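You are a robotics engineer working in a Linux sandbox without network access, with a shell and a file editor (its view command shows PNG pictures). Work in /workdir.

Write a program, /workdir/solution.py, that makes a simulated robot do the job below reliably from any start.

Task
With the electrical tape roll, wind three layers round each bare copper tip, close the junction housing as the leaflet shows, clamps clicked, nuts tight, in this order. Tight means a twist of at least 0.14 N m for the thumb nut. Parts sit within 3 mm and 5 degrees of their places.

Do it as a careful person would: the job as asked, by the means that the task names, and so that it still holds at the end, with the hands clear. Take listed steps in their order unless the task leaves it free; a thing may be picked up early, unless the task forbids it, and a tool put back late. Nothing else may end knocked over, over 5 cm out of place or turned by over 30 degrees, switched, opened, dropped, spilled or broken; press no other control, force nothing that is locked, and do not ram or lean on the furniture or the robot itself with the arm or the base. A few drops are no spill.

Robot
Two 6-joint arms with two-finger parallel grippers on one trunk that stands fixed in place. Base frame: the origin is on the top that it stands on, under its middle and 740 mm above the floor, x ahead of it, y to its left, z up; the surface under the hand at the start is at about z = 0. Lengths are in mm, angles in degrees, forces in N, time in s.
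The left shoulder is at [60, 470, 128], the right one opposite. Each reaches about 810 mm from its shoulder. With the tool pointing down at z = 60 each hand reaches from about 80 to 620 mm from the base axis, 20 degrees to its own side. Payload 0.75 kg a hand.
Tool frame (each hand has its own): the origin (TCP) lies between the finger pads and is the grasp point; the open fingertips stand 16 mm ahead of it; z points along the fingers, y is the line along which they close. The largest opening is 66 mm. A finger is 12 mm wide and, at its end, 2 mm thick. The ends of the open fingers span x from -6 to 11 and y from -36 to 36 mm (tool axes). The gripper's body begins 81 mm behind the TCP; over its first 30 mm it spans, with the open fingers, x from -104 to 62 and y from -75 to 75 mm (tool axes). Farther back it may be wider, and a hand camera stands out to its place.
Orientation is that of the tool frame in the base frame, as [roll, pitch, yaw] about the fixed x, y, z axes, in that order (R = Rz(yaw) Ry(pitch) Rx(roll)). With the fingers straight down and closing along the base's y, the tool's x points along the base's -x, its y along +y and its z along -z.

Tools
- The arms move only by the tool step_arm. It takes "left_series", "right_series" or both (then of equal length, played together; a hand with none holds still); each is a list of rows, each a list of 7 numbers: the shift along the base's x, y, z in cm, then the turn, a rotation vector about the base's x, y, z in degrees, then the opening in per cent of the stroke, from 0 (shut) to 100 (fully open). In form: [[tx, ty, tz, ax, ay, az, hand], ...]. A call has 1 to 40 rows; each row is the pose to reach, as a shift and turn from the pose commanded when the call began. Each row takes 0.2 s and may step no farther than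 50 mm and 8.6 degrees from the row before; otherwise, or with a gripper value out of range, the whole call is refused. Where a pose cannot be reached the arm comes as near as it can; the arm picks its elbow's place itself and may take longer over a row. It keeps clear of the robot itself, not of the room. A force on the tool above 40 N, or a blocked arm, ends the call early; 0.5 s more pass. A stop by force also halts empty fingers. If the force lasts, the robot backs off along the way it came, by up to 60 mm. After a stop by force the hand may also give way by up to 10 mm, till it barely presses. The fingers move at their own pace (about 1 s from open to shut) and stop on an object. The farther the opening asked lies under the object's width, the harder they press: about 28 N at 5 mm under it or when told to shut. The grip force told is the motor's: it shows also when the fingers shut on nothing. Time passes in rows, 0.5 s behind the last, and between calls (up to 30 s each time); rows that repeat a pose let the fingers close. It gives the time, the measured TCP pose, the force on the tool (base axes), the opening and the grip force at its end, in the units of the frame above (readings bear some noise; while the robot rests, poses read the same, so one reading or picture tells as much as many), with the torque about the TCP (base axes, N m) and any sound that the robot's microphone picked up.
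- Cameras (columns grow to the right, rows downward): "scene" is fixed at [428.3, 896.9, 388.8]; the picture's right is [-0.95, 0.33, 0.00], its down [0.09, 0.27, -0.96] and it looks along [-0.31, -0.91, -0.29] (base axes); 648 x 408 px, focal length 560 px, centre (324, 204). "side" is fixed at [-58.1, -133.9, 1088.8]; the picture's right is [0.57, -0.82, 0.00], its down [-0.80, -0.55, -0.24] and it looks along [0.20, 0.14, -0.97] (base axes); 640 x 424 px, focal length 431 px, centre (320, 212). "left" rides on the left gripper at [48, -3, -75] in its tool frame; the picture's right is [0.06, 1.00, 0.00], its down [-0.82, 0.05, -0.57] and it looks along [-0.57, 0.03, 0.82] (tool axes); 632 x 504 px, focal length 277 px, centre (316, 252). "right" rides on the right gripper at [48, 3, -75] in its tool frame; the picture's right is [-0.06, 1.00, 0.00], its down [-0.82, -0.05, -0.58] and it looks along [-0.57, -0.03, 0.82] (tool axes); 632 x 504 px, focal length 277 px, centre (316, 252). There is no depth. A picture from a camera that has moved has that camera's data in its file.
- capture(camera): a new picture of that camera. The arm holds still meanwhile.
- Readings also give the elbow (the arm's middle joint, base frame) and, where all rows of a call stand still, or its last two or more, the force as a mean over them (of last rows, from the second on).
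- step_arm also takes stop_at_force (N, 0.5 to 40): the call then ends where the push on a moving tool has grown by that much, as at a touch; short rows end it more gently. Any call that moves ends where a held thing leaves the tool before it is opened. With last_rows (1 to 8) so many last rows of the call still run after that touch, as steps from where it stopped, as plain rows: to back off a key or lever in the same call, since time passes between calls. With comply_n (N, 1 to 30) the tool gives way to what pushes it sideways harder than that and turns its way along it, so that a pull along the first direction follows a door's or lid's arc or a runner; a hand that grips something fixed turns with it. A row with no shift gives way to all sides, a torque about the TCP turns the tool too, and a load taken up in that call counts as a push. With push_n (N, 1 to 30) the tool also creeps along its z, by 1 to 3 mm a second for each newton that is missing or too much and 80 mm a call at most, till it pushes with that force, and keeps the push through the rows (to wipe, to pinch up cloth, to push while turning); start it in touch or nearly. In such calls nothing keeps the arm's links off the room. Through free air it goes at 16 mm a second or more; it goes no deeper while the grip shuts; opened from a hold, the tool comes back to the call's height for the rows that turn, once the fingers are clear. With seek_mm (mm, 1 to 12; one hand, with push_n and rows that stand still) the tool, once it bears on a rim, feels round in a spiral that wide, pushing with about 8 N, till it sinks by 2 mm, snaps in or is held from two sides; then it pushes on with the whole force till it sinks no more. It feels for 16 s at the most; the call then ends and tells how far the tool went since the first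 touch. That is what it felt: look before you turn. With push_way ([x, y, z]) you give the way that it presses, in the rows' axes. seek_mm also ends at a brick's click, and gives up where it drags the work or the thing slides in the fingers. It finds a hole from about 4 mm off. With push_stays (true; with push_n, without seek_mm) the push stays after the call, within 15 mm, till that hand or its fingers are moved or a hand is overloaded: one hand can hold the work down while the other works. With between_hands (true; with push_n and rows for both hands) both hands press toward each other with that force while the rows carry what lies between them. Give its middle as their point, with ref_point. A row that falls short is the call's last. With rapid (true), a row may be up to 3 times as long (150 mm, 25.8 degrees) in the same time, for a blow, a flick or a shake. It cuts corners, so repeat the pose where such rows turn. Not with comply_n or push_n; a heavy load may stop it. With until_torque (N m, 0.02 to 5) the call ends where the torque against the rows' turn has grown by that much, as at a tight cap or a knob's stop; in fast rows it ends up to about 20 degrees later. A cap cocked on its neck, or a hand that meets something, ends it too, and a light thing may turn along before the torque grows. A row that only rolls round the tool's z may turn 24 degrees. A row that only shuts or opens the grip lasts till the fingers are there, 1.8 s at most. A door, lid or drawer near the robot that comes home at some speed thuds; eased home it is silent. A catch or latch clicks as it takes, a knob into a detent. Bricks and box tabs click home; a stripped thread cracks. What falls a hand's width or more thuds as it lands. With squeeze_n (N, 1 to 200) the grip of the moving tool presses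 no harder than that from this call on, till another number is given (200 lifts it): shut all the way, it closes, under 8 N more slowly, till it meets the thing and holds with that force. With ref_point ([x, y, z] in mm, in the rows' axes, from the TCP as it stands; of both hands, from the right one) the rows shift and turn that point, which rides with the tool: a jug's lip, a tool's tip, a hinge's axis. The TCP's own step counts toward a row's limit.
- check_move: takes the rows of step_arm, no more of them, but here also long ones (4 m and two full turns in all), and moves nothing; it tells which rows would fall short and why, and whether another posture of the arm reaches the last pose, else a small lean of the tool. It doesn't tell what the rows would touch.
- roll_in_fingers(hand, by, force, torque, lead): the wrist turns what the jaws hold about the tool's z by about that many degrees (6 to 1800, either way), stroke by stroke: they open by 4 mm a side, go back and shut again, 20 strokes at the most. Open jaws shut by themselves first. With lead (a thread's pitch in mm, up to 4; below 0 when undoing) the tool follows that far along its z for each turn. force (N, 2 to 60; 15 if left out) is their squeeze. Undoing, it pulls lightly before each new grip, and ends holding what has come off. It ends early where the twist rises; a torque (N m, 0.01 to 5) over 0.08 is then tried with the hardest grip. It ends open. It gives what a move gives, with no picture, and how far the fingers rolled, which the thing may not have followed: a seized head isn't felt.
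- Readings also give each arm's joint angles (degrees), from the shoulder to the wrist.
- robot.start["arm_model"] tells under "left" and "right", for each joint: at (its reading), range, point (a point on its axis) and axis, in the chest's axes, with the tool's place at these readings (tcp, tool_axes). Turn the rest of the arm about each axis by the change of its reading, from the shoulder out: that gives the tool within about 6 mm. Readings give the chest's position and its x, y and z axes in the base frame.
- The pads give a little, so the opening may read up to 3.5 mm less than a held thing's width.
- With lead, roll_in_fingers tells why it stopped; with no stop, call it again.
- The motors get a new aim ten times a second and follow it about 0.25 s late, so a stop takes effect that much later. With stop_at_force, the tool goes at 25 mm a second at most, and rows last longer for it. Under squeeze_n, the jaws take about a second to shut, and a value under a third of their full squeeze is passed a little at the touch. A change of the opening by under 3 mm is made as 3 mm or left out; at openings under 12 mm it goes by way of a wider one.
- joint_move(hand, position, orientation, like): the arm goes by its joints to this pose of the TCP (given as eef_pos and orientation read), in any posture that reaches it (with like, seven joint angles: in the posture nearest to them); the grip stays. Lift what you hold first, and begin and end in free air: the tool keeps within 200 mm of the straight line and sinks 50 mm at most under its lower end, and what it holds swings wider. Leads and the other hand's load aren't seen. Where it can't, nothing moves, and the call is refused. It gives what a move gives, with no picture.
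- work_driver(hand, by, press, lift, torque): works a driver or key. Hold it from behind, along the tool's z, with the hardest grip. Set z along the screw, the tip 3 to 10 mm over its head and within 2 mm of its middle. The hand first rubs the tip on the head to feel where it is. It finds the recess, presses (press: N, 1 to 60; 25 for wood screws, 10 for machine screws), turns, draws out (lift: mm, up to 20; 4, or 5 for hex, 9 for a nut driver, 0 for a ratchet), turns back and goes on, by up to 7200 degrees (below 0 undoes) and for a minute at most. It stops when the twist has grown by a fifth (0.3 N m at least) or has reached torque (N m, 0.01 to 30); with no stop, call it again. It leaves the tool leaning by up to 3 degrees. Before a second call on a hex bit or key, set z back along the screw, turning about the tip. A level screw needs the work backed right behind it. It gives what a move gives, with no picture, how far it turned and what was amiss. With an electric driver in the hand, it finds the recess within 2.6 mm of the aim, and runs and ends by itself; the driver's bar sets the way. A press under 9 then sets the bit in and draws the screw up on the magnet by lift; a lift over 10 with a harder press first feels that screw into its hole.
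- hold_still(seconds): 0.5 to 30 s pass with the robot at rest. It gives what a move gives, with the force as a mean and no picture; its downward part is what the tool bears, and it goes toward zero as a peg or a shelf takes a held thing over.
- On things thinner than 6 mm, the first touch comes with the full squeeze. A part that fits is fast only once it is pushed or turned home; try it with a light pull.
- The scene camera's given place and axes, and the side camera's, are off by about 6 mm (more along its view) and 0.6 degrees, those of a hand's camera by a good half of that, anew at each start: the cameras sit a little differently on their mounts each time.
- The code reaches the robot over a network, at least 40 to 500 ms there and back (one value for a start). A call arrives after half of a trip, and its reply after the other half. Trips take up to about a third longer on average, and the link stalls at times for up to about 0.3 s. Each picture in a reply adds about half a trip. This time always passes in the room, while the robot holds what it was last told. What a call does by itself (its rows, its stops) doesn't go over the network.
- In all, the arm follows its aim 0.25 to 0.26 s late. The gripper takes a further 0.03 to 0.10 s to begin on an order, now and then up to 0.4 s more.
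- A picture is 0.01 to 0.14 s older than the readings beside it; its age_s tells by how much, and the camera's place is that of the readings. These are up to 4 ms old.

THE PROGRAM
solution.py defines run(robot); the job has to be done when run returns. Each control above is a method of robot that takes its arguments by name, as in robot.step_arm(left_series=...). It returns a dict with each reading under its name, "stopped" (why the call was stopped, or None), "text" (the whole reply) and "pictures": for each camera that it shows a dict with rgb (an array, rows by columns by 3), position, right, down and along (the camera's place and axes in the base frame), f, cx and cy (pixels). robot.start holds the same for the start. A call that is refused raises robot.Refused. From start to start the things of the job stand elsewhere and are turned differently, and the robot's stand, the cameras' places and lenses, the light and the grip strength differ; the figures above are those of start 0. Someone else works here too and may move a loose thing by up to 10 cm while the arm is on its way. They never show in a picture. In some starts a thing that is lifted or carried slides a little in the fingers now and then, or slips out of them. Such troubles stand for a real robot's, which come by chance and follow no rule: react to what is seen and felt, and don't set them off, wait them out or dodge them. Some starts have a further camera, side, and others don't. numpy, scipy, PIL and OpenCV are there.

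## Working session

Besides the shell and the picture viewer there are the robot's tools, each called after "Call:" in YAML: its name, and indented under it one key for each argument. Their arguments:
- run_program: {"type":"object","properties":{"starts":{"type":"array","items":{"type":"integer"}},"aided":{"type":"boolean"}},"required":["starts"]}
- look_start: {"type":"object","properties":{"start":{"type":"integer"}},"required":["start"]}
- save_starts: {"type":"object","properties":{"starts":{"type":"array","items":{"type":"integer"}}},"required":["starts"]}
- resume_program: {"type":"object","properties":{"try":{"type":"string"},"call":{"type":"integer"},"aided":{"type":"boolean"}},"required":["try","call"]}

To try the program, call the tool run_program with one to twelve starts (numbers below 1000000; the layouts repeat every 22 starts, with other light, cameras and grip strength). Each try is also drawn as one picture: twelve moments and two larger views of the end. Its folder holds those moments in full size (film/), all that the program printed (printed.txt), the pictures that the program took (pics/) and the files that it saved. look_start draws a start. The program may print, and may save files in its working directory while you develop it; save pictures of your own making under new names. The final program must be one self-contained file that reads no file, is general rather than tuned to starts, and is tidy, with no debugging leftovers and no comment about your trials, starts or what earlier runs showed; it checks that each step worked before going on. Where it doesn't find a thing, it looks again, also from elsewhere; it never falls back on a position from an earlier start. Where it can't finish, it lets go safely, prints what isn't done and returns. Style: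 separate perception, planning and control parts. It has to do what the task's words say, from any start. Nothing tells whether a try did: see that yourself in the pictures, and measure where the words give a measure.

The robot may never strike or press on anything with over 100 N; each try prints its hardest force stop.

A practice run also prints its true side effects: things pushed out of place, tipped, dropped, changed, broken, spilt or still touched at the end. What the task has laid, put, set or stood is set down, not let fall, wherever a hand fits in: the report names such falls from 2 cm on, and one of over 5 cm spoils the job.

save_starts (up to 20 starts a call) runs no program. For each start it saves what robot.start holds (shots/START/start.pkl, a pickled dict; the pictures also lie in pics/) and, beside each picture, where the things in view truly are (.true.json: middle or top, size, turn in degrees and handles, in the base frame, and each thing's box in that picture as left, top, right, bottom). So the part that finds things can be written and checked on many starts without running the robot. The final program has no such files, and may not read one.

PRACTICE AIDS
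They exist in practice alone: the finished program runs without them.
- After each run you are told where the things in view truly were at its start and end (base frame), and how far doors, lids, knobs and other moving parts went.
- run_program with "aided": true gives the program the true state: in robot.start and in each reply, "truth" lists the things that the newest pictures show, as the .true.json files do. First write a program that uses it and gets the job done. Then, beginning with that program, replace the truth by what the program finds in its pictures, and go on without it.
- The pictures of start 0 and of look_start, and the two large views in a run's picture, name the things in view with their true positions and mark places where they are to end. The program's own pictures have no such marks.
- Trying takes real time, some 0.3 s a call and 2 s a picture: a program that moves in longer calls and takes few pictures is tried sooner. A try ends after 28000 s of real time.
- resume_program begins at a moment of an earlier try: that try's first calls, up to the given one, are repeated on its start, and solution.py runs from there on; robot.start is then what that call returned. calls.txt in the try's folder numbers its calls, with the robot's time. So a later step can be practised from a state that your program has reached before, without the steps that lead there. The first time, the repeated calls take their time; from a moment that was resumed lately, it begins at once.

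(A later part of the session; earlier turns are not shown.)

```bash
cd /workdir && cat src/90_job.py && cat dev/head.py dev/x8.py
```

```text
# ======================================================================================
# The job
# ======================================================================================

class Job:
    """The steps of the job. Each one checks its result, and can be begun anew after a trouble."""

    ATTEMPTS = 4
    LAYERS, OVERLAP = 3, 0.5        # turns of tape
    TEAR_HEIGHT = 230.0
    STROKE_START, STROKE = -150.0, 300.0        # of the last joint, when it turns a nut

    def __init__(self, robot):
        self.bench = Workbench(robot)
        self.begun_nuts = {}        # for each end, the arm that went to its stud and the nut's pose

    @property
    def scene(self):
        return self.bench.scene

    def steps(self):
        ends = {1: "left", -1: "right"}
        return ([("finding the housing and the parts", self.bench.get_bearings)]
                + [(f"taping the {ends[side]} tip", partial(self.tape, side)) for side in ends]
                + [("putting the roll back", self.put_roll_back)]
                + [(f"bending the {ends[side]} joint", partial(self.bend, side)) for side in ends]
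                + [(f"the {ends[side]} clamp", partial(self.clamp, side)) for side in ends]
                + [("the cover", self.cover)]
                + [(f"the {ends[side]} nut", partial(self.nut, side)) for side in ends])

    # ---- Tape

    def holder(self):
        return next((arm for arm in self.bench.arms if arm.held), None)

    def tape(self, side):
        arm = self.holder()
        errand = taping_errand(self.scene, (1, -1))
        if not arm:
            arm, _ = self.bench.fetch(errand)
        _, level = best_pose(self.scene, arm, arm.held.part, arm.held.grasp, errand.goals,
                             errand.shifts)
        tip = Pose(copper(self.scene, side), level.R)
        start = touching_side(arm, arm.placing(tip), tip.p)
        for _ in range(2):
            self.stick_on(arm, tip, start)
            wound = self.wind(arm, self.scene.end(side), tip, start)
            arm.go(arm.pose.shifted(Z * 90), 70, touching=True)
            arm.go(lifted(arm, arm.pose, self.TEAR_HEIGHT - 90), 70, touching=True)
            if wound:
                return
        raise Trouble("the tape does not cover the copper")

    def stick_on(self, arm, tip, start):
        """Press the roll's rim on the copper."""
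        outward = heading(start)
        self.bench.travel(arm, arm.placing(tip.shifted(ORBIT * outward + Z * 40)), within=3)
        self.bench.look_at_held(arm)
        self.bench.align(arm, tip.shifted((ROLL.half[0] + 12) * outward), 0.8)
        arm.go(arm.placing(tip.shifted((ROLL.half[0] - 1) * outward)), 12, touching=True)

    def wind(self, arm, end, tip, start):
        """Circle the tip, a quarter turn at a time, until each quarter has had its layers at the
        copper's height and no copper shows. Returns whether that came about."""
        pull, layers, height = Pull(), np.zeros(4, int), 0.0

        def swing(angles):
            aims = [tip.shifted(ORBIT * heading(a) + Z * height - pull.at(a)) for a in angles]
            stopped = arm.follow([arm.placing(aim) for aim in aims], touching=True)
            if stopped:
                raise Trouble(f"the roll was held up: {stopped}")
            pull.learn(angles[-1], arm.carried.p - aims[-1].p)
            return arm.q

        postures = [swing([start] * 2) for _ in range(2)]
        for quarter in range(28):
            angles = start - 90 * quarter - np.arange(10, 91, 10).reshape(3, 3)
            postures = postures[-1:] + [swing(each) for each in angles]
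            view = self.bench.look_at_held(arm)
            heights = [arm.errors.true_pose(q)(arm.held.in_tool.p)[2] for q in postures]
            layers[quarter % 4] += np.abs(np.subtract(heights, tip.p[2] + height)).max() < 2.6
            if quarter % 4 == 3 and quarter > 3:
                bare = bare_copper(view, end) > 1
                if bare.all():
                    return False
                if bare.any():
                    height, layers[:] = height + 2.0 * bare[-1] - 2.0 * bare[0], 0
            if layers.min() >= self.LAYERS and layers.mean() >= self.LAYERS + self.OVERLAP:
                return True
        return False

    def put_roll_back(self):
        bench, arm, home = self.bench, self.holder(), self.bench.homes[ROLL]
        if arm and not bench.set_down_at_one_of(arm, [home]):
            if not bench.set_down_at_one_of(arm, alike(ROLL, home)):
                bench.put_aside(arm)
        roll = bench.loose(ROLL)[0]
        if np.linalg.norm(roll.pose.p - home.p) > 15:
            bench.set_down(*bench.fetch(Errand(ROLL, alike(ROLL, home))))

    # ---- Joints, clamps and cover

    def bend(self, side):
        """Push a joint over into the box, with the hand of its own side."""
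        bench, end = self.bench, self.scene.end(side)
        arm = next(arm for arm in bench.arms if arm.side == side)
        poses = [pusher(end, side, angle) for angle in np.linspace(-14, 103, 32)]
        arm.grip(arm.STROKE)
        bench.travel(arm, poses[0].shifted(Z * 60))
        bench.sight_housing(arm)
        arm.grip(0)
        arm.move(poses[0], 50, within=1.5)
        bench.sight_housing(arm)
        arm.move(poses[0], 50, within=1.5)
        arm.follow(poses[1:], touching=True)
        arm.go(arm.pose.shifted(Z * 60), 50)
        arm.grip(arm.STROKE)
        if (joint_angle(bench.sight_housing(arm), end) or 0) < 78:
            raise Trouble("the joint does not lie flat")
        self.scene.upright.discard(side)

    def put_on(self, kind, seat, pins):
        """Fetch a part, slip it over its pins and leave it there."""
        bench = self.bench
        arm, seat = bench.fetch(Errand(kind, alike(kind, seat)))
        part = arm.held.part
        for each in bench.arms:
            each.sounds.clear()
        bench.slip_on(arm, seat, pins)
        bench.let_go(arm)
        bench.count_as_fitted(part, seat)
        bench.confirm(arm, part)
        return part

    def clamp(self, side):
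        seat = self.scene.end(side) @ Pose((0, PIN_Y, BOARD[2] + CLAMP.half[2]))
        part = self.bench.part_at(CLAMP, seat) or self.put_on(CLAMP, seat, PIN_TOP - BOARD[2])
        for _ in range(2):
            self.bench.press_on(part, 30)
            if any(re.search("snap|click", sound) for arm in self.bench.arms for sound in arm.sounds):
                return
        raise Trouble("the clamp does not click")

    def cover(self):
        bench, seat = self.bench, self.scene.housing @ Pose(Z * (BOX[2] + COVER.half[2]))
        if bench.part_at(COVER, seat):
            return
        # The cover hides the housing, so the empty hand takes its bearings there beforehand.
        plan = plan_carry(self.scene, bench.arms, bench.loose(COVER)[0],
                          Errand(COVER, alike(COVER, seat)))
        if plan.direct and plan.rating > 0:
            plan.arm.grip(plan.arm.STROKE)
            bench.travel(plan.arm, (plan.goal @ plan.grasp.tool).shifted(Z * 14), within=2)
            bench.sight_housing(plan.arm)
        self.put_on(COVER, seat, STUD_TOP - BOX[2])

    # ---- Nuts

    def nut(self, side):
        bench = self.bench
        part = side in self.begun_nuts and self.nut_on_stud(*self.begun_nuts[side])
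        if not part:
            top = self.scene.end(side) @ Pose((0, STUD_Y, STUD_TOP + NUT.half[2]))
            arm, top = bench.fetch(Errand(NUT, alike(NUT, top), GRASPS[NUT][:1]))
            part = arm.held.part
            self.begun_nuts[side] = arm, min((top @ turn for turn in turns(5)), key=lambda pose: abs(
                arm.chain.joints(arm.placing(pose))[5] - self.STROKE_START))
            self.start_thread(*self.begun_nuts[side])
        arm, top = self.begun_nuts[side]
        arm.held = None
        bench.count_as_fitted(part, top.shifted(-Z * 2))
        self.run_down(arm, part, top, side)
        bench.let_go(arm, 40)
        part.pose = top.shifted(-Z * THREAD_LENGTH)
        bench.confirm(arm, part)

    def nut_on_stud(self, arm, top):
        """The nut that an earlier attempt has left on this stud, or None."""
        part = Part(NUT, top.shifted(-Z * THREAD_LENGTH / 2))
        arm.grip(45)
        self.bench.travel(arm, (top @ GRASPS[NUT][0].tool).shifted(Z * 22), within=2)
        self.bench.sight_housing(arm)
        return part if self.bench.measure_fitted(arm, part) else None

    def start_thread(self, arm, top):
        """Turn the held nut onto its stud until it stands a light pull."""
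        self.bench.travel(arm, arm.placing(top.shifted(Z * 35)), within=2)
        self.bench.look_at_held(arm)
        for _ in range(3):
            self.bench.lower_onto(arm, top, 3)
            arm.roll(self.STROKE, 60)
            before = arm.pose
            arm.go(before.shifted(Z * 8), 20, touching=True)
            if arm.pose.p[2] < before.p[2] + 4:
                arm.go(before, 20, touching=True)
                return
            arm.go(before.shifted(Z * 20), 30)
            arm.roll(-self.STROKE, 110)
        raise Trouble("the nut does not take the thread")

    def regrip(self, arm, part, top, squeeze):
        """Open, turn back and take the nut anew where it is seen. Returns how far down it is."""
        arm.grip(32)
        arm.roll(self.STROKE_START - arm.q[5], 115)
        pose = self.bench.measure_fitted(arm, part) or part.pose
        part.pose = Pose((*top.p[:2], pose.p[2]), top.R)
        axes = pointing_down(arm.pose.yaw + 180)
        arm.move(grasp_at(pose.p, (2, 0, 10.5), axes), 20, within=1.2)
        arm.grip(0, squeeze_n=squeeze)
        return top.p[2] - pose.p[2]

    def run_down(self, arm, part, top, side):
        for _ in range(14):
            depth = self.regrip(arm, part, top, 12)
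            stopped = arm.roll(self.STROKE, 75, until_torque=0.06)
            if (stopped or arm.gap < 17) and depth > THREAD_LENGTH - 2.5:
                break
        else:
            raise Trouble("the nut does not come down")


def run(robot):
    job = Job(robot)
    steps = job.steps()
    for done, (name, step) in enumerate(steps):
        for attempt in range(job.ATTEMPTS):
            try:
                if attempt and done:
                    job.bench.free_hands()
                    job.bench.look_again()
                step()
                break
            except (Trouble, robot.Refused) as trouble:
                print(f"Trouble with {name}: {trouble}")
        else:
            print("Not done:", ", ".join(name for name, _ in steps[done:]))
            break
    else:
        print("All steps are done.")
    job.bench.free_hands()


# ---- development harness
import pickle, time, traceback, sys, resource
np.set_printoptions(suppress=True, linewidth=170, precision=1)
LOG=[];TRACE=[];B=[None];CALLS=[];JOB=[None];AIDED=[False]
def note(*a): TRACE.append(' '.join(str(x) for x in a))
def caller(skip=('look','play','send','follow','go','move','sight_housing','wrapped','route')):
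    f=sys._getframe(2);o=[]
    while f and len(o)<2:
        if f.f_code.co_name not in skip: o.append(f.f_code.co_name)
        f=f.f_back
    return '<'.join(o)
_look=Arm.look
def look(self,tag=''):
    v=_look(self);H=B[0].scene.housing if B[0] and B[0].scene else Pose()
    v.entry=dict(hand=self.name,tag=tag or sys._getframe(1).f_code.co_name,by=caller(),rgb=cv2.imencode('.png',v.rgb)[1].tobytes(),f=v.f,cx=v.centre[0]+.5,cy=v.centre[1]+.5,tool=(v.tool.p,v.tool.R),mount=(v.mount.p,v.mount.R),table=np.median(self.table_colours,axis=0),gap=v.gap,q=self.q.copy(),parts=[],housing=None,H=(H.p,H.R))
    LOG.append(v.entry);note('#%d'%(len(LOG)-1),self.name[0],v.entry['by'],self.pose.p,'t',self.reply['clock']);return v
Arm.look=look
_update=Arm.update
def update(self,v):
    v=_update(self,v)
    if hasattr(v,'entry'): v.entry.update(tool=(v.tool.p,v.tool.R),mount=(v.mount.p,v.mount.R))
    return v
Arm.update=update
_take=Arm.take_readings
def take(self,reply):
    _take(self,reply)
    known=('clock','left_','right_','left joints','right joints','chest','stops so far')
    extra=[l for l in reply['text'].split('\n') if l.strip() and not l.startswith(known)] if 'pictures' not in reply or not reply['pictures'] else []
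    CALLS.append((self.name,reply['clock'],self.q.copy(),self.force,self.moment,self.gap))
    if extra: note('  >>',reply['clock'],self.name[0],' | '.join(extra)[:330])
Arm.take_readings=take
_play=Arm.play
def play(self,twists,**o):
    try: return _play(self,twists,**o)
    finally: note('  .',self.reply['clock'],self.name[0],caller(),len(twists),self.pose.p,'F',self.force,'g',self.gap,o or '')
Arm.play=play
_fp=fit_part
def fit_part(view,kind,guess,spread,on_table=True):
    p,f=_fp(view,kind,guess,spread,on_table)
    if sys._getframe(1).f_code.co_name!='detect_parts':
        note('   fit',kind.name,'' if on_table else 'off',f.x,'%.2f'%f.support,f.count)
        c=view.camera.inv()@p;view.entry['parts'].append((kind.name,c.p,c.R,(guess.p,guess.R),spread,on_table))
    return p,f
_fh=fit_tool_to_housing
def fit_tool_to_housing(view,housing,spread,covered=False):
    f=_fh(view,housing,spread,covered);note('   housing',np.array2string(f.x,precision=2),'%.2f'%f.support,f.count)
    c=(view.tool.moved(f.x)@view.mount).inv()@housing;view.entry['housing']=(c.p,c.R,f.support,f.count,f.information,spread,covered);return f
_pc=plan_carry
def plan_carry(scene,arms,part,errand):
    t=time.time();p=_pc(scene,arms,part,errand)
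    note('plan',part.kind.name,part.pose.p,'->',round(float(p.rating),1),p.arm.name,'direct' if p.direct else 'stop',p.goal and p.goal.p,p.grasp.width,p.start and (p.start@p.grasp.tool).R[:,2],p.goal and (p.goal@p.grasp.tool).R[:,2],'%.1fs'%(time.time()-t))
    return p
def traced(name,fmt=lambda r:r):
    f=globals()[name]
    def wrapped(*a,**k):
        r=f(*a,**k);note('   ',name,fmt(r));return r
    globals()[name]=wrapped
traced('bare_copper');traced('joint_angle')
_stock=Workbench.take_stock
def take_stock(self,views):
    _stock(self,views);note('STOCK H',self.scene.housing.p,round(self.scene.housing.yaw,1),[(p.kind.name,p.pose.p,p.pose.R[2].round()) for p in self.scene.loose])
Workbench.take_stock=take_stock
_learn=Pull.learn
def learn(self,angle,shift):
    e=shift-self.at(angle);note('   pull %.0f'%angle,'radial %.1f z %.1f'%(e@heading(angle),e[2]),'of',shift);_learn(self,angle,shift)
Pull.learn=learn
def things(r):
    t=r['truth']; return t if isinstance(t,list) else t['things']
def thing(r,name): return [t for t in things(r) if name in t['name']]
def tr(name,cam='scene'):
    return AIDED[0] and [(t['centre'],t.get('tilt'),t.get('yaw')) for t in thing(B[0].arms[0].robot.capture(camera=cam),name)]
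def say(a,tag): note(tag,a.pose.p,'F',a.force,'M',np.array2string(a.moment,precision=2),'gap',a.gap)
def clock(): return max(a.reply['clock'] for a in B[0].arms)
def dump():
    pickle.dump(LOG,open('log.pkl','wb'));open('trace.txt','w').write('\n'.join(TRACE));pickle.dump(CALLS,open('calls.pkl','wb'))
_steps=Job.steps
def steps(self):
    JOB[0]=self;B[0]=self.bench
    def wrap_step(k,name,step):
        def wrapped():
            note('STEP',name,clock(),time.strftime('%H:%M:%S'),resource.getrusage(0).ru_maxrss//1024,'MB')
            if k and not any(a.held for a in B[0].arms): checkpoint(str(k))
            try: step()
            except Exception as e: note('TROUBLE',name,repr(e),clock());raise
            finally: open('trace.txt','w').write('\n'.join(TRACE))
        return wrapped
    return [(n,wrap_step(k,n,s)) for k,(n,s) in enumerate(_steps(self)) if k in WANT]
Job.steps=steps
WANT=range(99)
_run=run
def run(robot):
    AIDED[0]='truth' in robot.start
    try: _run(robot)
    except Exception: print(traceback.format_exc()[-900:])
    finally: dump()
class _P(pickle.Pickler):
    def persistent_id(self,o):
        if B[0] and o is B[0].arms[0].robot: return 'robot'
        if isinstance(o,(type,Kind)) :
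            for k,v in globals().items():
                if v is o and (not isinstance(o,type) or o.__module__==__name__): return k
def checkpoint(name):
    for a in B[0].arms: a.reply={k:v for k,v in a.reply.items() if k!='pictures'}
    _P(open('cp_%s.pkl'%name,'wb')).dump(JOB[0].__dict__)
def restore(robot,path):
    class U(pickle.Unpickler):
        def persistent_load(self,k): return robot if k=='robot' else globals()[k]
    state=U(open(path,'rb')).load()
    for a in state['bench'].arms: a.take_readings(robot.start)
    return state
def twist(arm): return -arm.moment@arm.reading.R[:,2]
def nut_truth(arm,top):
    t=tr('nut',arm.name)
    return t and min(t,key=lambda n:np.linalg.norm(np.subtract(n[0],top.p)))
def run_down(self,arm,part,top,side):
    for k in range(14):
        depth=self.regrip(arm,part,top,12 if side>0 else 200);q0=arm.q[5];t0=nut_truth(arm,top)
        stopped=arm.roll(self.STROKE,75,until_torque=0.06 if side>0 else 0.1)
        note('NUT stroke depth %.1f turned %.0f gap %.1f twist %.2f'%(depth,arm.q[5]-q0,arm.gap,twist(arm)),t0,nut_truth(arm,top),bool(stopped))
        if (stopped or arm.gap<17) and depth>THREAD_LENGTH-2.5: break
    else: raise Trouble("the nut does not come down")
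    self.regrip(arm,part,top,200);q0=arm.q[5]
    for j in range(12):
        arm.roll(3,15);note('NUT step %.1f lead %.2f twist %.2f gap %.1f grip %s'%(arm.q[5]-q0,arm.chain.joints(arm.aim)[5]-arm.q[5],twist(arm),arm.gap,arm.reply[arm.name+'_grip_force']),arm.pose.p,nut_truth(arm,top))
        if arm.gap<17 or twist(arm)>0.6: break
    for T in(0.15,0.2,0.25):
        self.regrip(arm,part,top,200);q0=arm.q[5]
        st=arm.roll(30,10,until_torque=T)
        note('NUT test',T,'turned %.1f gap %.1f'%(arm.q[5]-q0,arm.gap),bool(st),nut_truth(arm,top))
Job.run_down=run_down
```

```bash
cd /workdir && cat src/10_perception.py
```

```text
# ======================================================================================
# Perception
# ======================================================================================

def sample(image, pixels):
    pixels = np.asarray(pixels, np.float32)
    return cv2.remap(image, pixels[..., 0], pixels[..., 1], cv2.INTER_LINEAR,
                     borderMode=cv2.BORDER_REPLICATE)


def soft_step(value, at, width):
    return 0.5 + 0.5 * np.tanh((value - at) / width)


def table_colour(picture):
    """The colour of the green table top: that of the greenest part of the picture."""
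    pixels = cv2.blur(np.asarray(picture["rgb"], np.float32), (5, 5))[::4, ::4].reshape(-1, 3)
    pixels = pixels[pixels.mean(1) > 0.5 * np.percentile(pixels.mean(1), 80)]
    logs = np.log(pixels + 8)
    greenness = logs[:, 1] - 0.7 * logs[:, 0] - 0.3 * logs[:, 2]
    return np.median(pixels[greenness > np.percentile(greenness, 95) - 0.06], axis=0)


class View:
    """A picture, with the pose of the tool that carried the camera and the camera's mount.
    Its colours are balanced on the table top, which this camera shows in the colour `table`."""

    TABLE = np.array([98.0, 122.0, 108.0])

    def __init__(self, picture, table, tool, mount, gap, posture):
        self.rgb = np.asarray(picture["rgb"])
        self.f = picture["f"]
        self.centre = np.array([picture["cx"], picture["cy"]]) - 0.5
        self.size = np.array(self.rgb.shape[1::-1])
        self.tool, self.mount, self.gap, self.posture = tool, mount, gap, posture
        colour = cv2.GaussianBlur(self.rgb.astype(np.float32), (0, 0), 0.6)
        self.colour = colour * (self.TABLE / table).astype(np.float32)
        self.grey = self.colour.mean(2)
        logs = np.log(self.colour + 8)
        self.redness = logs[..., 0] - logs[..., 1]
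        yellowness = (logs[..., 0] + logs[..., 1]) / 2 - logs[..., 2]
        self.yellow = soft_step(yellowness - 1.3 * np.maximum(self.redness, 0), 0.36, 0.15)
        self.brown = soft_step(self.redness, 0.05, 0.06)
        self.not_table = soft_step(self.redness, -0.115, 0.035)
        self.hidden = np.zeros(self.grey.shape, np.float32)

    @property
    def camera(self):
        return self.tool @ self.mount

    def pixels(self, in_camera):
        return self.f * in_camera[..., :2] / np.maximum(in_camera[..., 2:], 1e-3) + self.centre

    def project(self, points):
        return self.pixels(self.camera.inv()(points))

    def on_plane(self, pixels, z):
        rays = (np.asarray(pixels, float) - self.centre) / self.f
        rays = np.concatenate([rays, np.ones_like(rays[..., :1])], -1) @ self.camera.R.T
        return self.camera.p + rays * (z - self.camera.p[2]) / np.minimum(rays[..., 2:], -1e-3)

    def shows(self, pixels, border=3):
        inside = ((pixels > border) & (pixels < self.size - 1 - border)).all(-1)
        flat = np.clip(pixels, -10, 2000).reshape(-1, pixels.shape[-2], 2)
        return inside & (sample(self.hidden, flat).reshape(inside.shape) < 0.1)

    def hide(self, corners_in_camera, grow=3):
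        """Leave the picture of a convex body out of all searches."""
        hull = cv2.convexHull(np.clip(self.pixels(corners_in_camera), -4000, 4000).astype(np.int32))
        cv2.fillConvexPoly(self.hidden, hull, 1.0)
        cv2.polylines(self.hidden, [hull], True, 1.0, 2 * grow + 1)

    def hide_fingers(self):
        self.hidden[:] = 0
        for part, side in itertools.product(FINGER_PARTS, (1, -1)):
            self.hide(self.mount.inv()((part + Y * self.gap / 2) * (1, side, 1)))


# ---- Fitting the edges of a known shape to a picture

Edges = namedtuple("Edges", "points tangents outward")
Fit = namedtuple("Fit", "x information support count")


def line(a, b, outward, count):
    a, b = np.asarray(a, float), np.asarray(b, float)
    steps = (np.arange(count)[:, None] + 0.5) / count
    return Edges(a + steps * (b - a), np.tile(unit(b - a), (count, 1)),
                 np.tile(np.asarray(outward, float), (count, 1)))


def polygon(corners, z, spacing):
    """The edges of a level polygon whose corners run anticlockwise."""
    corners = np.c_[np.asarray(corners, float), np.full(len(corners), z)]
    return joined(line(a, b, unit(np.cross(b - a, Z)), max(2, int(np.linalg.norm(b - a) / spacing)))
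                  for a, b in zip(corners, np.roll(corners, -1, 0)))


def rectangle(x, y, z, spacing):
    return polygon([(x, y), (-x, y), (-x, -y), (x, -y)], z, spacing)


def circle(centre, radius, count):
    angles = np.linspace(0, 2 * np.pi, count, endpoint=False)
    outward = np.c_[np.cos(angles), np.sin(angles), np.zeros(count)]
    return Edges(np.asarray(centre, float) + radius * outward, np.cross(Z, outward), outward)


def joined(parts):
    return Edges(*map(np.concatenate, zip(*parts)))


def subset(edges, keep):
    return Edges(*(part[keep] for part in edges))


def facing(edges, eye):
    return ((eye - edges.points) * edges.outward).sum(1) > 0


def hits(points, eye, boxes, since):
    """Whether the lines from the points (0) to the eye (1) meet a box beyond `since`."""
    rays = eye - points
    rays = np.where(np.abs(rays) < 1e-9, 1e-9, rays)
    hit = np.zeros(len(rays), bool)
    for low, high in boxes:
        a, b = (np.add(low, 0.1) - points) / rays, (np.subtract(high, 0.1) - points) / rays
        hit |= np.maximum(a, b).min(1) > np.maximum(np.minimum(a, b).max(1), since)
    return hit


def unblocked(edges, eye, boxes):
    """The edges that none of the boxes (low corner, high corner) hides from the eye."""
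    return subset(edges, ~hits(edges.points, eye, boxes, 0))


def silhouette(edges, eye, boxes):
    """Those of the boxes' edges that have the background on one side."""
    aside = unit(np.cross(edges.tangents, eye - edges.points))
    one, other = (hits(edges.points + k * aside, eye, boxes, -np.inf) for k in (0.5, -0.5))
    return subset(edges._replace(outward=np.where(one[:, None], -aside, aside)), one != other)


def prism(corners, low, high, spacing):
    return joined([polygon(corners, low, spacing), polygon(corners, high, spacing)]
                  + [line((*each, low), (*each, high), unit(np.array([*each, 0.0])),
                          max(2, int((high - low) / spacing))) for each in corners])


def drum_outline(radius, half_height, eye):
    near, far = np.sign(eye[2]) * half_height * Z, -np.sign(eye[2]) * half_height * Z
    top, foot = circle(near, radius, 60), circle(far, radius, 60)
    return joined([subset(top, ~facing(top, eye)), subset(foot, facing(foot, eye))])


def placed(pose, edges):
    return Edges(pose(edges.points), edges.tangents @ pose.R.T, edges.outward @ pose.R.T)


def in_picture(view, pose, edges):
    """The edges' pixels, and there the directions along them and outward across them."""
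    pixels = view.pixels(pose(edges.points))
    along = unit(view.pixels(pose(edges.points + 0.1 * edges.tangents)) - pixels)
    across = along[:, ::-1] * (-1, 1)
    out = view.pixels(pose(edges.points + 0.1 * edges.outward)) - pixels
    return pixels, along, across * np.where((across * out).sum(1) < 0, -1, 1)[:, None]


def match_edges(view, pose, edges, reach, inside):
    """Search across each edge for its picture: for a fall of the image `inside` on the way
    out if that is given, else for any change of colour."""
    pixels, along, across = in_picture(view, pose, edges)
    steps = np.arange(-reach - 0.5, reach + 0.51, 0.5)
    strips = np.clip(pixels[:, None] + steps[:, None] * across[:, None], -10, 2000)
    profile = sum(sample(view.colour if inside is None else inside,
                         strips + k * along[:, None]) for k in (-1, 0, 1)) / 3
    slope = gaussian_filter1d(profile, max(1.2, reach / 10), axis=1, order=1)
    score = np.linalg.norm(slope, axis=2) / 1.5 if inside is None else -slope / 0.02
    score = score * view.shows(strips)
    best = score[:, 1:-1].argmax(1) + 1
    left, peak, right = (score[np.arange(len(best)), best + k] for k in (-1, 0, 1))
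    offset = steps[best] + 0.25 * (left - right) / np.minimum(left - 2 * peak + right, -1e-6)
    seen = (pose(edges.points)[:, 2] > 15) & view.shows(pixels[None])[0]
    found = seen & (peak > 1) & (peak >= left) & (peak >= right)
    return seen, found, pixels + offset[:, None] * across, across


def fit_shape(view, place, spread, stages, x=None):
    """Fit the parameters x of a shape's pose in the camera, place(x), with the prior
    covariance `spread` about zero. A stage is (edges for an eye, reach in pixels, inside)."""
    prior = np.linalg.inv(spread)
    x = np.zeros(len(prior)) if x is None else np.array(x, float)
    failed = Fit(x, np.zeros_like(prior), 0.0, 0)
    for shape, reach, inside in stages:
        edges = shape(place(x).inv().p)
        if len(edges.points) < 8:
            return failed
        seen, found, pixels, across = match_edges(view, place(x), edges, reach, inside)
        if found.sum() < 8:
            return failed
        points, pixels, across = edges.points[found], pixels[found], across[found]

        def misses(at):
            return ((view.pixels(place(at)(points)) - pixels) * across).sum(1)

        noise = max(0.45, reach / 6)
        for scale in (3, 2, 1, 1):
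            miss = misses(x)
            slope = np.array([(misses(x + step) - miss) / 0.01 for step in 0.01 * np.eye(len(x))])
            weight = 1 / (noise ** 2 + (miss / scale) ** 2)
            information = slope * weight @ slope.T / 4
            x = x - np.linalg.solve(information + prior, slope * weight @ miss / 4 + prior @ x)
    close = int((np.abs(misses(x)) < 0.8).sum())
    return Fit(x, information, close / seen.sum(), close)


def spread_of(*sigmas):
    return np.diag(np.square(np.array(sigmas, float)))


# ---- The hand's camera against the fingers

# Outline of a finger in the tool frame, with y counted outward from its pad:
# two points, the direction out of the finger, and the number of samples.
FINGER_LINES = [((8.93, 2.29, 16.23), (18.95, 23.04, -32.66), (0, 1, 0.4), 24),
                ((-1.76, 0.21, 13.4), (-23.91, 6.42, -47.21), (-0.3, -1, 0), 24),
                ((8.41, -0.04, 16.27), (0.67, -0.11, 16.15), (0, -1, 0.2), 10),
                ((9.56, 7.84, -55.03), (-2.98, 7.34, -55.27), (0, 1, 0), 12)]
FINGER_PARTS = [np.array([(-1, 0, 16.2), (9, 0, 16.2), (-1, 2.3, 16.2), (9, 2.3, 16.2),
                          (-24, 6.4, -47), (19, 6.4, -47), (19, 23, -33), (19, 30, -47),
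                          (-24, 30, -47)]),
                np.array(list(itertools.product((-28, 26), (5, 45), (-42, -62))))]


def finger_edges(gap, lines):
    one = joined(line(*each) for each in lines)
    one = one._replace(points=one.points + Y * gap / 2)
    return joined([one, Edges(*(part * (1, -1, 1) for part in one))])


def fit_mount(views):
    """The camera's pose in the tool frame, from the open fingers' outline in several views."""
    view = views[0]
    view.hidden[:] = 0
    darkness = -0.5 * np.log(np.median([each.grey for each in views], axis=0) + 10)
    flanks = finger_edges(view.gap, FINGER_LINES[:2])
    outline = finger_edges(view.gap, FINGER_LINES)
    brightness = np.exp(-2 * darkness) / -100
    stages = ([(lambda eye: flanks, reach, darkness) for reach in (30, 20, 10)]
              + [(lambda eye: outline, 8, darkness)]
              + [(lambda eye: outline, reach, brightness) for reach in (4, 3, 2)])
    fit = fit_shape(view, lambda x: view.mount.moved(x).inv(),
                    spread_of(3, 3, 3, 0.35, 0.35, 0.35), stages)
    return view.mount.moved(fit.x), fit


# ---- The housing

BOARD_TOP = rectangle(*BOARD, 4)
BOARD_FOOT = rectangle(*BOARD[:2], 0, 4)
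HOUSING_EDGES = joined([BOARD_TOP, BOARD_FOOT, rectangle(*BOX[:2], BOARD[2], 3)])
RIM_EDGES = joined([rectangle(*BOX, 3), rectangle(*BOX_INSIDE, BOX[2], 3)])
HOUSING_BODIES = [(BOARD * (-1, -1, 0), BOARD)] + [
    (np.minimum(a, b), np.maximum(a, b)) for s in (1, -1) for a, b in (
        ((s * BOX_INSIDE[0], -BOX[1], 0), BOX * (s, 1, 1)),
        ((-BOX[0], s * BOX_INSIDE[1], 0), BOX * (1, s, 1)))]
COVER_BODIES = [((-BOX[0], -BOX[1], 0), BOX + Z * 3.3), ((-15, -29.5, 0), (15, 29.5, BOX[2] + 20))]
STUD_TOPS = joined(circle((0, y, STUD_TOP), 2.9, 20) for y in (-STUD_Y, STUD_Y))


def fit_tool_to_housing(view, housing, spread, covered=False):
    """The twist from the view's tool pose to the one from which the housing looks so."""
    edges = joined([HOUSING_EDGES, STUD_TOPS if covered else RIM_EDGES])
    bodies = HOUSING_BODIES + (COVER_BODIES if covered else [])

    def board_outline(eye):
        return unblocked(joined([subset(BOARD_TOP, ~facing(BOARD_TOP, eye)),
                                 subset(BOARD_FOOT, facing(BOARD_FOOT, eye))]), eye, bodies)

    sigmas = np.sqrt(np.diag(spread))
    reach = 3 * view.f * np.hypot(np.radians(sigmas[3:].max()),
                                  sigmas[:3].max() / view.camera.p[2])
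    stages = [(board_outline, r, view.brown) for r in (45, 30, 15, 8) if r < 1.6 * reach]
    stages += [(lambda eye: unblocked(edges, eye, bodies), r, None) for r in (5, 3, 2)]
    return fit_shape(view, lambda x: (view.tool.moved(x) @ view.mount).inv() @ housing,
                     spread, stages)


def top_view(view, image, z, grid):
    """An image of the view as seen from above on the level z, and where it is known."""
    in_camera = view.camera.inv()(np.dstack([*grid, np.full(grid[0].shape, z)]))
    pixels = np.clip(view.pixels(in_camera), -10, 2000)
    return sample(image, pixels), view.shows(pixels) & (in_camera[..., 2] > 20)


def find_housing(view):
    """The rough pose of the wooden board with the box on it, and how well it matches."""
    cell = 4.0
    xs, ys = np.arange(-250, 750, cell), np.arange(-800, 800, cell)
    woody, known = top_view(view, view.brown, BOARD[2], np.meshgrid(xs, ys))
    evidence = ((2 * woody - 1) * known).astype(np.float32)
    offsets = np.dstack(np.meshgrid(*[np.arange(-50, 51) * cell] * 2))
    best = (-np.inf, None)
    for yaw in range(-90, 90, 4):
        local = np.abs(offsets @ rot(Z * yaw)[:2, :2])
        board = (local < BOARD[:2]).all(2)
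        bare = board & ~(local < BOX[:2] + 8).all(2)
        around = (local < BOARD[:2] + 20).all(2) & ~board
        score = cv2.filter2D(evidence, -1, (bare / bare.sum() - around / around.sum()) / 2,
                             borderType=cv2.BORDER_CONSTANT)
        row, column = np.unravel_index(score.argmax(), score.shape)
        if score.max() > best[0]:
            best = (score.max(), lying(xs[column], ys[row], yaw))
    return best
```

```bash
cd /workdir && cat src/14_parts.py src/16_joints.py; cat dev/lib.py dev/ed.py tools.py; ls runs runs/014*; pkill -f mon.txt; ps aux | head -20
```

```text
# ---- The loose parts. A part's frame lies in its middle, with z up as it is fitted.

def turns(step):
    return [lying(0, 0, yaw) for yaw in range(0, 360, step)]


class Kind:
    """half: half the size. symmetries: the turns that make no difference.
    rests: the ways in which it may lie on a level top."""

    symmetries = turns(15) + [turn @ Pose(R=rot(X * 180)) for turn in turns(15)]
    rests = [np.eye(3)]

    def resting(self, x, y, yaw, rest, level=0.0):
        return Pose((x, y, level + np.abs(rest[2]) @ self.half), rot(Z * yaw) @ rest)

    def blocks(self):
        """Boxes about the part's middle that hold it, each as its far upper corner."""
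        return [self.half]


class Roll(Kind):
    name, half = "tape roll", np.array([24.5, 24.5, 8.5])
    CORE = (17.35, 18.9)

    def outline(self, eye):
        return drum_outline(self.half[0], self.half[2], eye)

    def core(self, eye):
        inner, outer = (circle(np.sign(eye[2]) * self.half[2] * Z, r, 60) for r in self.CORE)
        return joined([inner._replace(outward=-inner.outward), outer])

    def looks(self, view):
        return np.maximum(view.not_table, soft_step(-view.grey, -32, 8))

    def stages(self, view, reaches, on_table, scale):
        if on_table:
            stages = [(self.outline, reach, self.looks(view)) for reach in reaches]
        else:
            stages = [(self.core, reach, 2.5 * view.redness) for reach in reaches]
        if scale < 1.8:
            return stages + [(self.outline, 2, None)]
        return stages + [(self.core, 3, 2.5 * view.redness),
                         (lambda eye: joined([self.core(eye), self.outline(eye)]), 2, None)]


class Nut(Kind):
    name, half = "thumb nut", np.array([10.7, 10.7, 8.0])
    rests = [np.eye(3), rot(X * 90)]
    FACE, BORE = 10.25, 3.1

    def outline(self, eye):
        return drum_outline(self.half[0], self.half[2] - 0.5, eye)

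    def bore(self, eye):
        edges = circle(np.sign(eye[2]) * self.half[2] * Z, self.BORE, 30)
        return edges._replace(outward=-edges.outward)

    def face(self, eye):
        return joined([circle(np.sign(eye[2]) * self.half[2] * Z, self.FACE, 50), self.bore(eye)])

    def outline_and_bore(self, eye):
        return joined([drum_outline(self.FACE + 0.15, self.half[2] - 0.15, eye), self.bore(eye)])

    def looks(self, view):
        return np.maximum(view.yellow, soft_step(view.grey, 215, 15))

    def stages(self, view, reaches, on_table, scale):
        if not on_table:
            brass = np.sqrt(np.maximum(view.colour[..., 0] - view.colour[..., 2], 0) + 4) / 8
            return ([(self.outline, reach, brass) for reach in reaches]
                    + [(self.outline_and_bore, reach, brass) for reach in (3, 2)])
        stages = [(self.outline, reach, self.looks(view)) for reach in reaches]
        if scale < 1.6:
            return stages + [(self.outline, 2, None)]
        return stages + [(self.face, reach, view.grey / 100) for reach in (3, 2)]


class Clamp(Kind):
    name, half = "lead clamp", np.array([20.0, 8.0, 10.0])
    symmetries = turns(180)
    rests = [rot(X * angle) for angle in (0, 90, -90, 180)]
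    GROOVE, HOLE = (3.6, -3.4), 2.9
    BODIES = [((-20, -8, GROOVE[1]), (20, 8, 10)),
              ((-20, -8, -10), (-GROOVE[0], 8, 0)), ((GROOVE[0], -8, -10), (20, 8, 0))]
    EDGES = placed(Pose(R=rot(90 * X)), prism(
        [(20, 10), (-20, 10), (-20, -10), (-GROOVE[0], -10), (-GROOVE[0], GROOVE[1]), GROOVE,
         (GROOVE[0], -10), (20, -10)], -8, 8, 1.3))

    def outline(self, eye):
        return silhouette(self.EDGES, eye, self.BODIES)

    def details(self, eye):
        holes = [circle((x, 0, 10 * np.sign(eye[2])), self.HOLE, 16) for x in (-PIN_X, PIN_X)]
        return joined([unblocked(self.EDGES, eye, self.BODIES)]
                      + (holes if abs(unit(eye)[2]) > 0.5 else []))

    def looks(self, view):
        return view.yellow

    def stages(self, view, reaches, on_table, scale):
        return ([(self.outline, reach, view.yellow) for reach in reaches]
                + [(self.details, 2, None)])


class Cover(Kind):
    name, half = "cover", np.array([40.0, 75.0, 10.0])
    symmetries = turns(180)
    PLATE, HANDLE, LABEL, HOLE = 3.3, (15.0, 29.5), (12.05, 26.05), 3.9
    BODIES = [(-half, (40, 75, PLATE - 10)), ((-HANDLE[0], -HANDLE[1], -10), (*HANDLE, 10))]
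    TOP, FOOT = rectangle(40, 75, PLATE - 10, 2.5), rectangle(40, 75, -10, 2.5)

    def blocks(self):
        return [np.array(high) for _, high in self.BODIES]

    def label(self, eye):
        return rectangle(*self.LABEL, 9.8, 1.5)

    def outline(self, eye):
        return unblocked(joined([subset(self.TOP, ~facing(self.TOP, eye)),
                                 subset(self.FOOT, facing(self.FOOT, eye))]), eye, self.BODIES[1:])

    def details(self, eye):
        holes = [circle((0, y, self.PLATE - 10), self.HOLE, 16) for y in (-STUD_Y, STUD_Y)]
        return unblocked(joined([self.label(eye), self.TOP, *holes]), eye, self.BODIES[1:])

    def looks(self, view):
        return view.not_table

    def stages(self, view, reaches, on_table, scale):
        return ([(self.label, reach, view.yellow) for reach in reaches]
                + [(self.outline, reach, view.not_table) for reach in (10, 5) if on_table]
                + [(self.details, reach, None) for reach in (3, 2)])


ROLL, NUT, CLAMP, COVER = Roll(), Nut(), Clamp(), Cover()


def fit_part(view, kind, guess, spread, on_table=True):
    """The pose of a part near the guess, and the fit. `spread` is the guess's covariance."""
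    camera = view.camera.inv()
    scale = view.f / np.linalg.norm(camera(guess.p))
    slack = 3.5 * scale * np.sqrt(spread.diagonal()[:3].max())
    reaches = [r for r in (28, 18, 10, 6, 4) if r < max(slack, 6.5)]
    fit = fit_shape(view, lambda x: camera @ guess.moved(x), spread,
                    kind.stages(view, reaches, on_table, scale))
    return guess.moved(fit.x), fit


def hide_part(view, kind, pose, grow=3):
    in_camera = view.camera.inv() @ pose
    points = in_camera(kind.outline(in_camera.inv().p).points)
    if len(points) > 2 and points[:, 2].min() > 5:
        view.hide(points, grow)


TABLE_CELL = 2.0
TABLE_GRID = np.meshgrid(np.arange(-150, 620, TABLE_CELL), np.arange(-720, 720, TABLE_CELL))
Sighting = namedtuple("Sighting", "score kind pose")


def roll_guesses(view, level_at):
    solid, known = top_view(view, ROLL.looks(view), 2 * ROLL.half[2], TABLE_GRID)
    radius = np.hypot(*np.meshgrid(*[np.arange(-18, 19) * TABLE_CELL] * 2))
    ring, bare = (radius > 18) & (radius < 24), (radius < 9) | ((radius > 28) & (radius < 35))
    score = cv2.filter2D(((solid - 0.5) * known).astype(np.float32), -1,
                         ring / ring.sum() - bare / bare.sum())
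    for row, column in np.argwhere((score == cv2.dilate(score, np.ones((21, 21)))) & (score > 0.3)):
        x, y = TABLE_GRID[0][row, column], TABLE_GRID[1][row, column]
        yield [(ROLL, ROLL.resting(x, y, 0, np.eye(3), level_at((x, y, 0))))]


def yellow_guesses(view, level_at):
    """For each yellow patch, the parts that it might belong to."""
    mask = cv2.morphologyEx(((NUT.looks(view) > 0.5) & (view.hidden == 0)).astype(np.uint8),
                            cv2.MORPH_CLOSE, np.ones((3, 3), np.uint8))
    count, labels, stats, middles = cv2.connectedComponentsWithStats(mask)
    for i in np.flatnonzero(stats[1:, cv2.CC_STAT_AREA] > 50) + 1:
        level = level_at(view.on_plane(middles[i], 20))
        points = view.on_plane(np.argwhere(labels == i)[:, ::-1], level + 9)
        middle = points.mean(0)
        seen = view.camera.inv()(middle)
        area = len(points) * (seen[2] / view.f) ** 2 * unit(seen)[2]
        yaw = bearing(np.linalg.eigh(np.cov(points[:, :2].T))[1][:, 1])
        guesses = []
        if 170 < area < 650:
            guesses.append((NUT, NUT.resting(*middle[:2], 0, np.eye(3), level)))
        if 430 < area < 1600:
            guesses += [(CLAMP, CLAMP.resting(*middle[:2], yaw, rest, level))
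                        for rest in CLAMP.rests]
        if 400 < area < 1700:
            x, y, _ = view.on_plane(middles[i], level + 20)
            guesses.append((COVER, COVER.resting(x, y, yaw + 90, np.eye(3), level)))
        yield guesses


def table_around(view, kind, pose):
    """The share of bare table in a ring round the part."""
    ring = circle(pose.p * (1, 1, 0), np.hypot(*kind.half[:2]) + 14, 40).points
    pixels = view.project(ring)[None]
    return 1 - np.mean(np.r_[sample(view.not_table, pixels)[view.shows(pixels)], 1.0])


def outline_contrast(view, kind, pose):
    """By how much the picture looks more like the part just inside its outline than outside."""
    in_camera = view.camera.inv() @ pose
    pixels, _, across = in_picture(view, in_camera, kind.outline(in_camera.inv().p))
    offset = max(3.0, 2 * view.f / np.linalg.norm(in_camera.p))
    inside, outside = (np.clip(pixels + k * across, -10, 2000)[None] for k in (-offset, offset))
    image, seen = kind.looks(view), view.shows(inside) & view.shows(outside)
    step = (sample(image, inside) - sample(image, outside)) * seen
    return float(step.sum() / max(seen.sum(), 0.7 * seen.size, 1))


def detect_parts(view, level_at):
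    """The loose parts that the view shows. level_at(point) is the height of the top there."""
    sightings = []
    for guesses in itertools.chain(roll_guesses(view, level_at), yellow_guesses(view, level_at)):
        fitted = []
        for kind, guess in guesses:
            distance = np.linalg.norm(guess.p - view.camera.p)
            if distance > 520 or level_at(guess.p) == 0 and table_around(view, kind, guess) < 0.3:
                continue
            pose, fit = fit_part(view, kind, guess, spread_of(4, 4, 2, 0.7, 0.7, 10))
            if fit.support > 0.55 and fit.count > 30:
                score = fit.support * outline_contrast(view, kind, pose) * (1.2 - distance / 1500)
                fitted.append(Sighting(score, kind, pose))
        sightings += sorted((s for s in fitted if s.score > 0.4), key=lambda s: -s.score)[:1]
    return sightings


class TableMap:
    """What else is on the table: slim things such as leads, which are low, and broad ones
    ahead of the robot's feet such as the cards, which rise with a slope."""

    LOW_HEIGHT, TALL_SLOPE, FEET_END = 9.0, np.radians(68), 175.0

    def __init__(self):
        self.weight, self.covered = np.zeros((2, *TABLE_GRID[0].shape), np.float32)
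        self.to_low = self.to_tall = np.full(TABLE_GRID[0].shape, 1000, np.float32)

    def add(self, view):
        """Take in a view in which the known things are hidden."""
        evidence, known = top_view(view, view.not_table, 3, TABLE_GRID)
        x, y, z = view.camera.p
        weight = known * (1e5 / ((TABLE_GRID[0] - x) ** 2 + (TABLE_GRID[1] - y) ** 2 + z * z)) ** 3
        self.weight += weight
        self.covered += weight * evidence

    def settle(self):
        _, labels, stats, _ = cv2.connectedComponentsWithStats(
            (self.covered > 0.45 * self.weight).astype(np.uint8))
        low = ((labels > 0) & (stats[labels, cv2.CC_STAT_AREA] > 40)).astype(np.uint8)
        tall = low * (TABLE_GRID[0] > self.FEET_END)
        for operation, cells in ((cv2.MORPH_CLOSE, 5), (cv2.MORPH_OPEN, 25), (cv2.MORPH_CLOSE, 61)):
            tall = cv2.morphologyEx(tall, operation, np.ones((cells, cells), np.uint8))
        self.to_low = TABLE_CELL * cv2.distanceTransform(1 - low, cv2.DIST_L2, 5)
        self.to_tall = TABLE_CELL * (cv2.distanceTransform(1 - tall, cv2.DIST_L2, 5)
                                     - cv2.distanceTransform(tall, cv2.DIST_L2, 5))

    def distance(self, points):
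        cells = (points[None, :, :2] - (TABLE_GRID[0][0, 0], TABLE_GRID[1][0, 0])) / TABLE_CELL
        heights = points[:, 2]
        low = np.hypot(sample(self.to_low, cells)[0], np.maximum(heights - self.LOW_HEIGHT, 0))
        tall = (sample(self.to_tall, cells)[0] * np.sin(self.TALL_SLOPE)
                + heights * np.cos(self.TALL_SLOPE))
        return min(low.min(), tall.min())


# ---- The wire joints. `end` is the housing's frame, turned so that the joint lies at +y.

def joint_pixels(view, end, angle, lengths, offsets):
    """Pixels along a joint that is bent by this angle, a row for each offset from its axis."""
    axis = end.R @ rot(X * angle) @ Z
    points = end(JOINT_PIVOT) + np.outer(lengths, axis)
    aside = unit(np.cross(axis, points.mean(0) - view.camera.p))
    return view.project(points + np.outer(offsets, aside)[:, None])


def bare_copper(view, end):
    """How bare the lower, middle and upper part of an upright tip look; black tape is below 1."""
    pixels = joint_pixels(view, end, 0, JOINT_LENGTH - np.linspace(COPPER_LENGTH - 1.5, 2.5, 18),
                          np.linspace(-2, 2, 9))
    bare = (view.colour[..., 0] - view.colour[..., 2]) / 6 + np.maximum(view.grey - 50, 0) / 25
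    bare = sample(bare, pixels).reshape(9, 3, -1).mean(2)
    return min((bare[first:first + 5].mean(0) for first in range(5)), key=sum)


def joint_angle(view, end):
    """By what angle a joint is bent, from its red or blue twist; None if it is not seen."""
    logs = np.log(view.colour + 8)
    colours = soft_step(view.redness, 0.6, 0.15), soft_step(logs[..., 2] - logs[..., 0], 0.5, 0.15)
    angles, scores = np.arange(-20, 101, 4), []
    for angle in angles:
        pixels = joint_pixels(view, end, angle, np.linspace(25, 62, 30), np.linspace(-4, 4, 17))
        scores.append(max(np.convolve(sample(colour, pixels).mean(1), np.ones(9) / 9, "valid").max()
                          for colour in colours))
    scores = np.array(scores)
    return angles[scores > 0.9 * scores.max()].mean() if scores.max() > 0.5 else None
import sys,glob,types; sys.path.insert(0,'/workdir')
from tools import *
import numpy as np
np.set_printoptions(suppress=True,linewidth=170,precision=2)
for f in sorted(glob.glob('/workdir/src/[0-8]*.py')): exec(compile(open(f).read(),f,'exec'))
def rpose(rd,h): return Pose(rd[h+'_eef_pos'],Rotation.from_euler('xyz',rd[h+'_orientation'],degrees=True).as_matrix())
def campose(p):
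    u,_,v=np.linalg.svd(np.column_stack([p['right'],p['down'],p['along']]));return Pose(p['position'],u@v)
def draw(view,pose,edges,z=1,col=(0,255,255),im=None,box=None):
    im=cv2.resize(view.rgb,None,fx=z,fy=z,interpolation=cv2.INTER_CUBIC) if im is None else im
    at=pose(edges.points if hasattr(edges,'points') else edges)
    for u in view.pixels(at)[at[:,2]>5]:
        if np.abs(u).max()<3000: cv2.circle(im,(int(((u[0]+.5)*z-.5)*16),int(((u[1]+.5)*z-.5)*16)),12,col,-1,cv2.LINE_AA,4)
    return im
def views(run):
    o=[]
    D=pickle.load(open(glob.glob(f'/workdir/runs/{run}*/log.pkl')[0],'rb'))
    T={h:np.median([table_colour(d) for d in D if d['hand']==h][:30] or [np.ones(3)],axis=0) for h in('left','right')}
    for d in D:
        v=View(d,d.get('table',T[d['hand']]),Pose(*d['tool']),Pose(*d['mount']),d['gap'],d['q']);v.hide_fingers();v.tag=d['tag'];v.hand=d['hand'];v.q=d['q'];v.d=d;o.append(v)
    return o
def some(run,idx=None,tags=None):
    D=pickle.load(open(glob.glob(f'/workdir/runs/{run}*/log.pkl')[0],'rb'))
    def dec(d):
        if isinstance(d['rgb'],bytes): d['rgb']=cv2.imdecode(np.frombuffer(d['rgb'],np.uint8),1)
        return d
    if 'table' not in D[0]: T={h:np.median([table_colour(d) for d in D if d['hand']==h][:30] or [np.ones(3)],axis=0) for h in('left','right')}
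    for i,d in enumerate(D):
        if (idx is None or i in idx) and (tags is None or d['tag'] in tags):
            d=dec(dict(d));v=View(d,d['table'] if 'table' in d else T[d['hand']],Pose(*d['tool']),Pose(*d['mount']),d['gap'],d['q']);v.hide_fingers();v.d=d;v.i=i;v.tag=d['tag'];v.hand=d['hand'];yield v
def sub(f,a,b):
    f='/workdir/src/'+f if '/' not in f else f
    s=open(f).read(); assert s.count(a)>=1,(f,a); open(f,'w').write(s.replace(a,b,1))
def between(f,a,b,new):
    "replace from the start of a up to (not including) b"
    f='/workdir/src/'+f if '/' not in f else f
    s=open(f).read(); i=s.index(a); j=s.index(b,i+len(a)) if b else len(s); open(f,'w').write(s[:i]+new+s[j:])
import pickle, json, numpy as np, cv2
from PIL import Image
def load(s): return pickle.load(open(f'/workdir/shots/{s}/start.pkl','rb'))
def truth(s,c='scene'): return json.load(open(f'/workdir/shots/{s}/pics/000_{c}.true.json'))['things']
def montage(ims,cols,out,scale=1.0):
    ims=[cv2.resize(i,None,fx=scale,fy=scale,interpolation=cv2.INTER_AREA if scale<1 else cv2.INTER_CUBIC) for i in ims]
    h=max(i.shape[0] for i in ims); w=max(i.shape[1] for i in ims)
    rows=(len(ims)+cols-1)//cols
    M=np.zeros((rows*h,cols*w,3),np.uint8)
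    for k,i in enumerate(ims):
        M[(k//cols)*h:(k//cols)*h+i.shape[0],(k%cols)*w:(k%cols)*w+i.shape[1]]=i
    Image.fromarray(M).save(out)
def crop(im,x0,y0,x1,y1,z=4,gamma=1.0,grid=0):
    c=im[max(y0,0):y1,max(x0,0):x1]
    if gamma!=1: c=(255*(c/255.)**gamma).astype(np.uint8)
    c=cv2.resize(c,None,fx=z,fy=z,interpolation=cv2.INTER_CUBIC)
    if grid:
        for x in range((x0//grid+1)*grid,x1,grid):
            cv2.line(c,(int((x-x0+.5)*z),0),(int((x-x0+.5)*z),8),(255,255,0),1); cv2.putText(c,str(x),(int((x-x0)*z)-10,20),0,0.4,(255,255,0),1)
        for y in range((y0//grid+1)*grid,y1,grid):
            cv2.line(c,(0,int((y-y0+.5)*z)),(8,int((y-y0+.5)*z)),(255,255,0),1); cv2.putText(c,str(y),(10,int((y-y0)*z)+5),0,0.4,(255,255,0),1)
    return c
def pics(f):
    L=pickle.load(open(f,'rb'))
    return [dict(list(r['pictures'].values())[0],cam=list(r['pictures'])[0]) for r in L]
runs:
003_start0
004_start0
005_start0
005_start4
005_start9
006_start0
007_start22
007_start23
007_start24
008_start22
009_start25
010_start0
010_start25
011_start22
012_start24
013_start24
014_start26
014_start27
014_start30
014_start33
014_start36
014_start39

runs/014_start26:
calls.pkl
calls.txt
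cp_1.pkl
cp_4.pkl
cp_5.pkl
cp_6.pkl
cp_7.pkl
film
film.png
log.pkl
pics
printed.txt
solution.py
trace.txt

runs/014_start27:
calls.pkl
calls.txt
film
film.png
log.pkl
pics
printed.txt
solution.py
trace.txt

runs/014_start30:
calls.pkl
calls.txt
cp_1.pkl
cp_10.pkl
cp_4.pkl
cp_5.pkl
cp_6.pkl
cp_7.pkl
cp_8.pkl
cp_9.pkl
film
film.png
log.pkl
pics
printed.txt
solution.py
trace.txt

runs/014_start33:
calls.pkl
calls.txt
cp_1.pkl
cp_10.pkl
cp_2.pkl
cp_4.pkl
cp_5.pkl
cp_6.pkl
cp_7.pkl
cp_8.pkl
cp_9.pkl
film
film.png
log.pkl
pics
printed.txt
solution.py
trace.txt

runs/014_start36:
calls.pkl
calls.txt
cp_1.pkl
film
film.png
log.pkl
pics
printed.txt
solution.py
trace.txt

runs/014_start39:
calls.pkl
calls.txt
cp_1.pkl
cp_10.pkl
cp_4.pkl
cp_5.pkl
cp_6.pkl
cp_7.pkl
cp_8.pkl
cp_9.pkl
film
film.png
log.pkl
pics
printed.txt
solution.py
trace.txt
USER       PID %CPU %MEM    VSZ   RSS TTY      STAT START   TIME COMMAND
root         1  0.2  0.3  66048 13748 ?        S<Ll Jan02   2:02 /process_api --firecracker-init --addr 0.0.0.0:2024 --max-ws-buffer-size 32768 --block-local-connections --log-vsock-port 5002 --control-vsock-port 5001 --listen-vsock-port 2024 --tcp-readiness-only --auth-required
root         2  0.0  0.0      0     0 ?        S    Jan02   0:00 [kthreadd]
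root         3  0.0  0.0      0     0 ?        S    Jan02   0:00 [pool_workqueue_release]
root         4  0.0  0.0      0     0 ?        I<   Jan02   0:00 [kworker/R-rcu_gp]
root         5  0.0  0.0      0     0 ?        I<   Jan02   0:00 [kworker/R-sync_wq]
root         6  0.0  0.0      0     0 ?        I<   Jan02   0:00 [kworker/R-kvfree_rcu_reclaim]
root         7  0.0  0.0      0     0 ?        I<   Jan02   0:00 [kworker/R-slub_flushwq]
root         8  0.0  0.0      0     0 ?        I<   Jan02   0:00 [kworker/R-netns]
root        10  0.0  0.0      0     0 ?        I<   Jan02   0:00 [kworker/0:0H-kblockd]
root        13  0.0  0.0      0     0 ?        I<   Jan02   0:00 [kworker/R-mm_percpu_wq]
root        14  0.0  0.0      0     0 ?        S    Jan02   0:00 [ksoftirqd/0]
root        15  0.0  0.0      0     0 ?        R    Jan02   0:04 [rcu_preempt]
root        16  0.0  0.0      0     0 ?        S    Jan02   0:00 [rcu_exp_par_gp_kthread_worker/0]
root        17  0.0  0.0      0     0 ?        S    Jan02   0:00 [rcu_exp_gp_kthread_worker]
root        18  0.0  0.0      0     0 ?        S    Jan02   0:00 [migration/0]
root        19  0.0  0.0      0     0 ?        I<   Jan02   0:00 [kworker/R-vmap_drain]
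root        20  0.0  0.0      0     0 ?        I<   Jan02   0:00 [kworker/R-vmap_drain_helpers]
root        21  0.0  0.0      0     0 ?        S    Jan02   0:00 [cpuhp/0]
root        22  0.0  0.0      0     0 ?        S    Jan02   0:00 [cpuhp/1]
```

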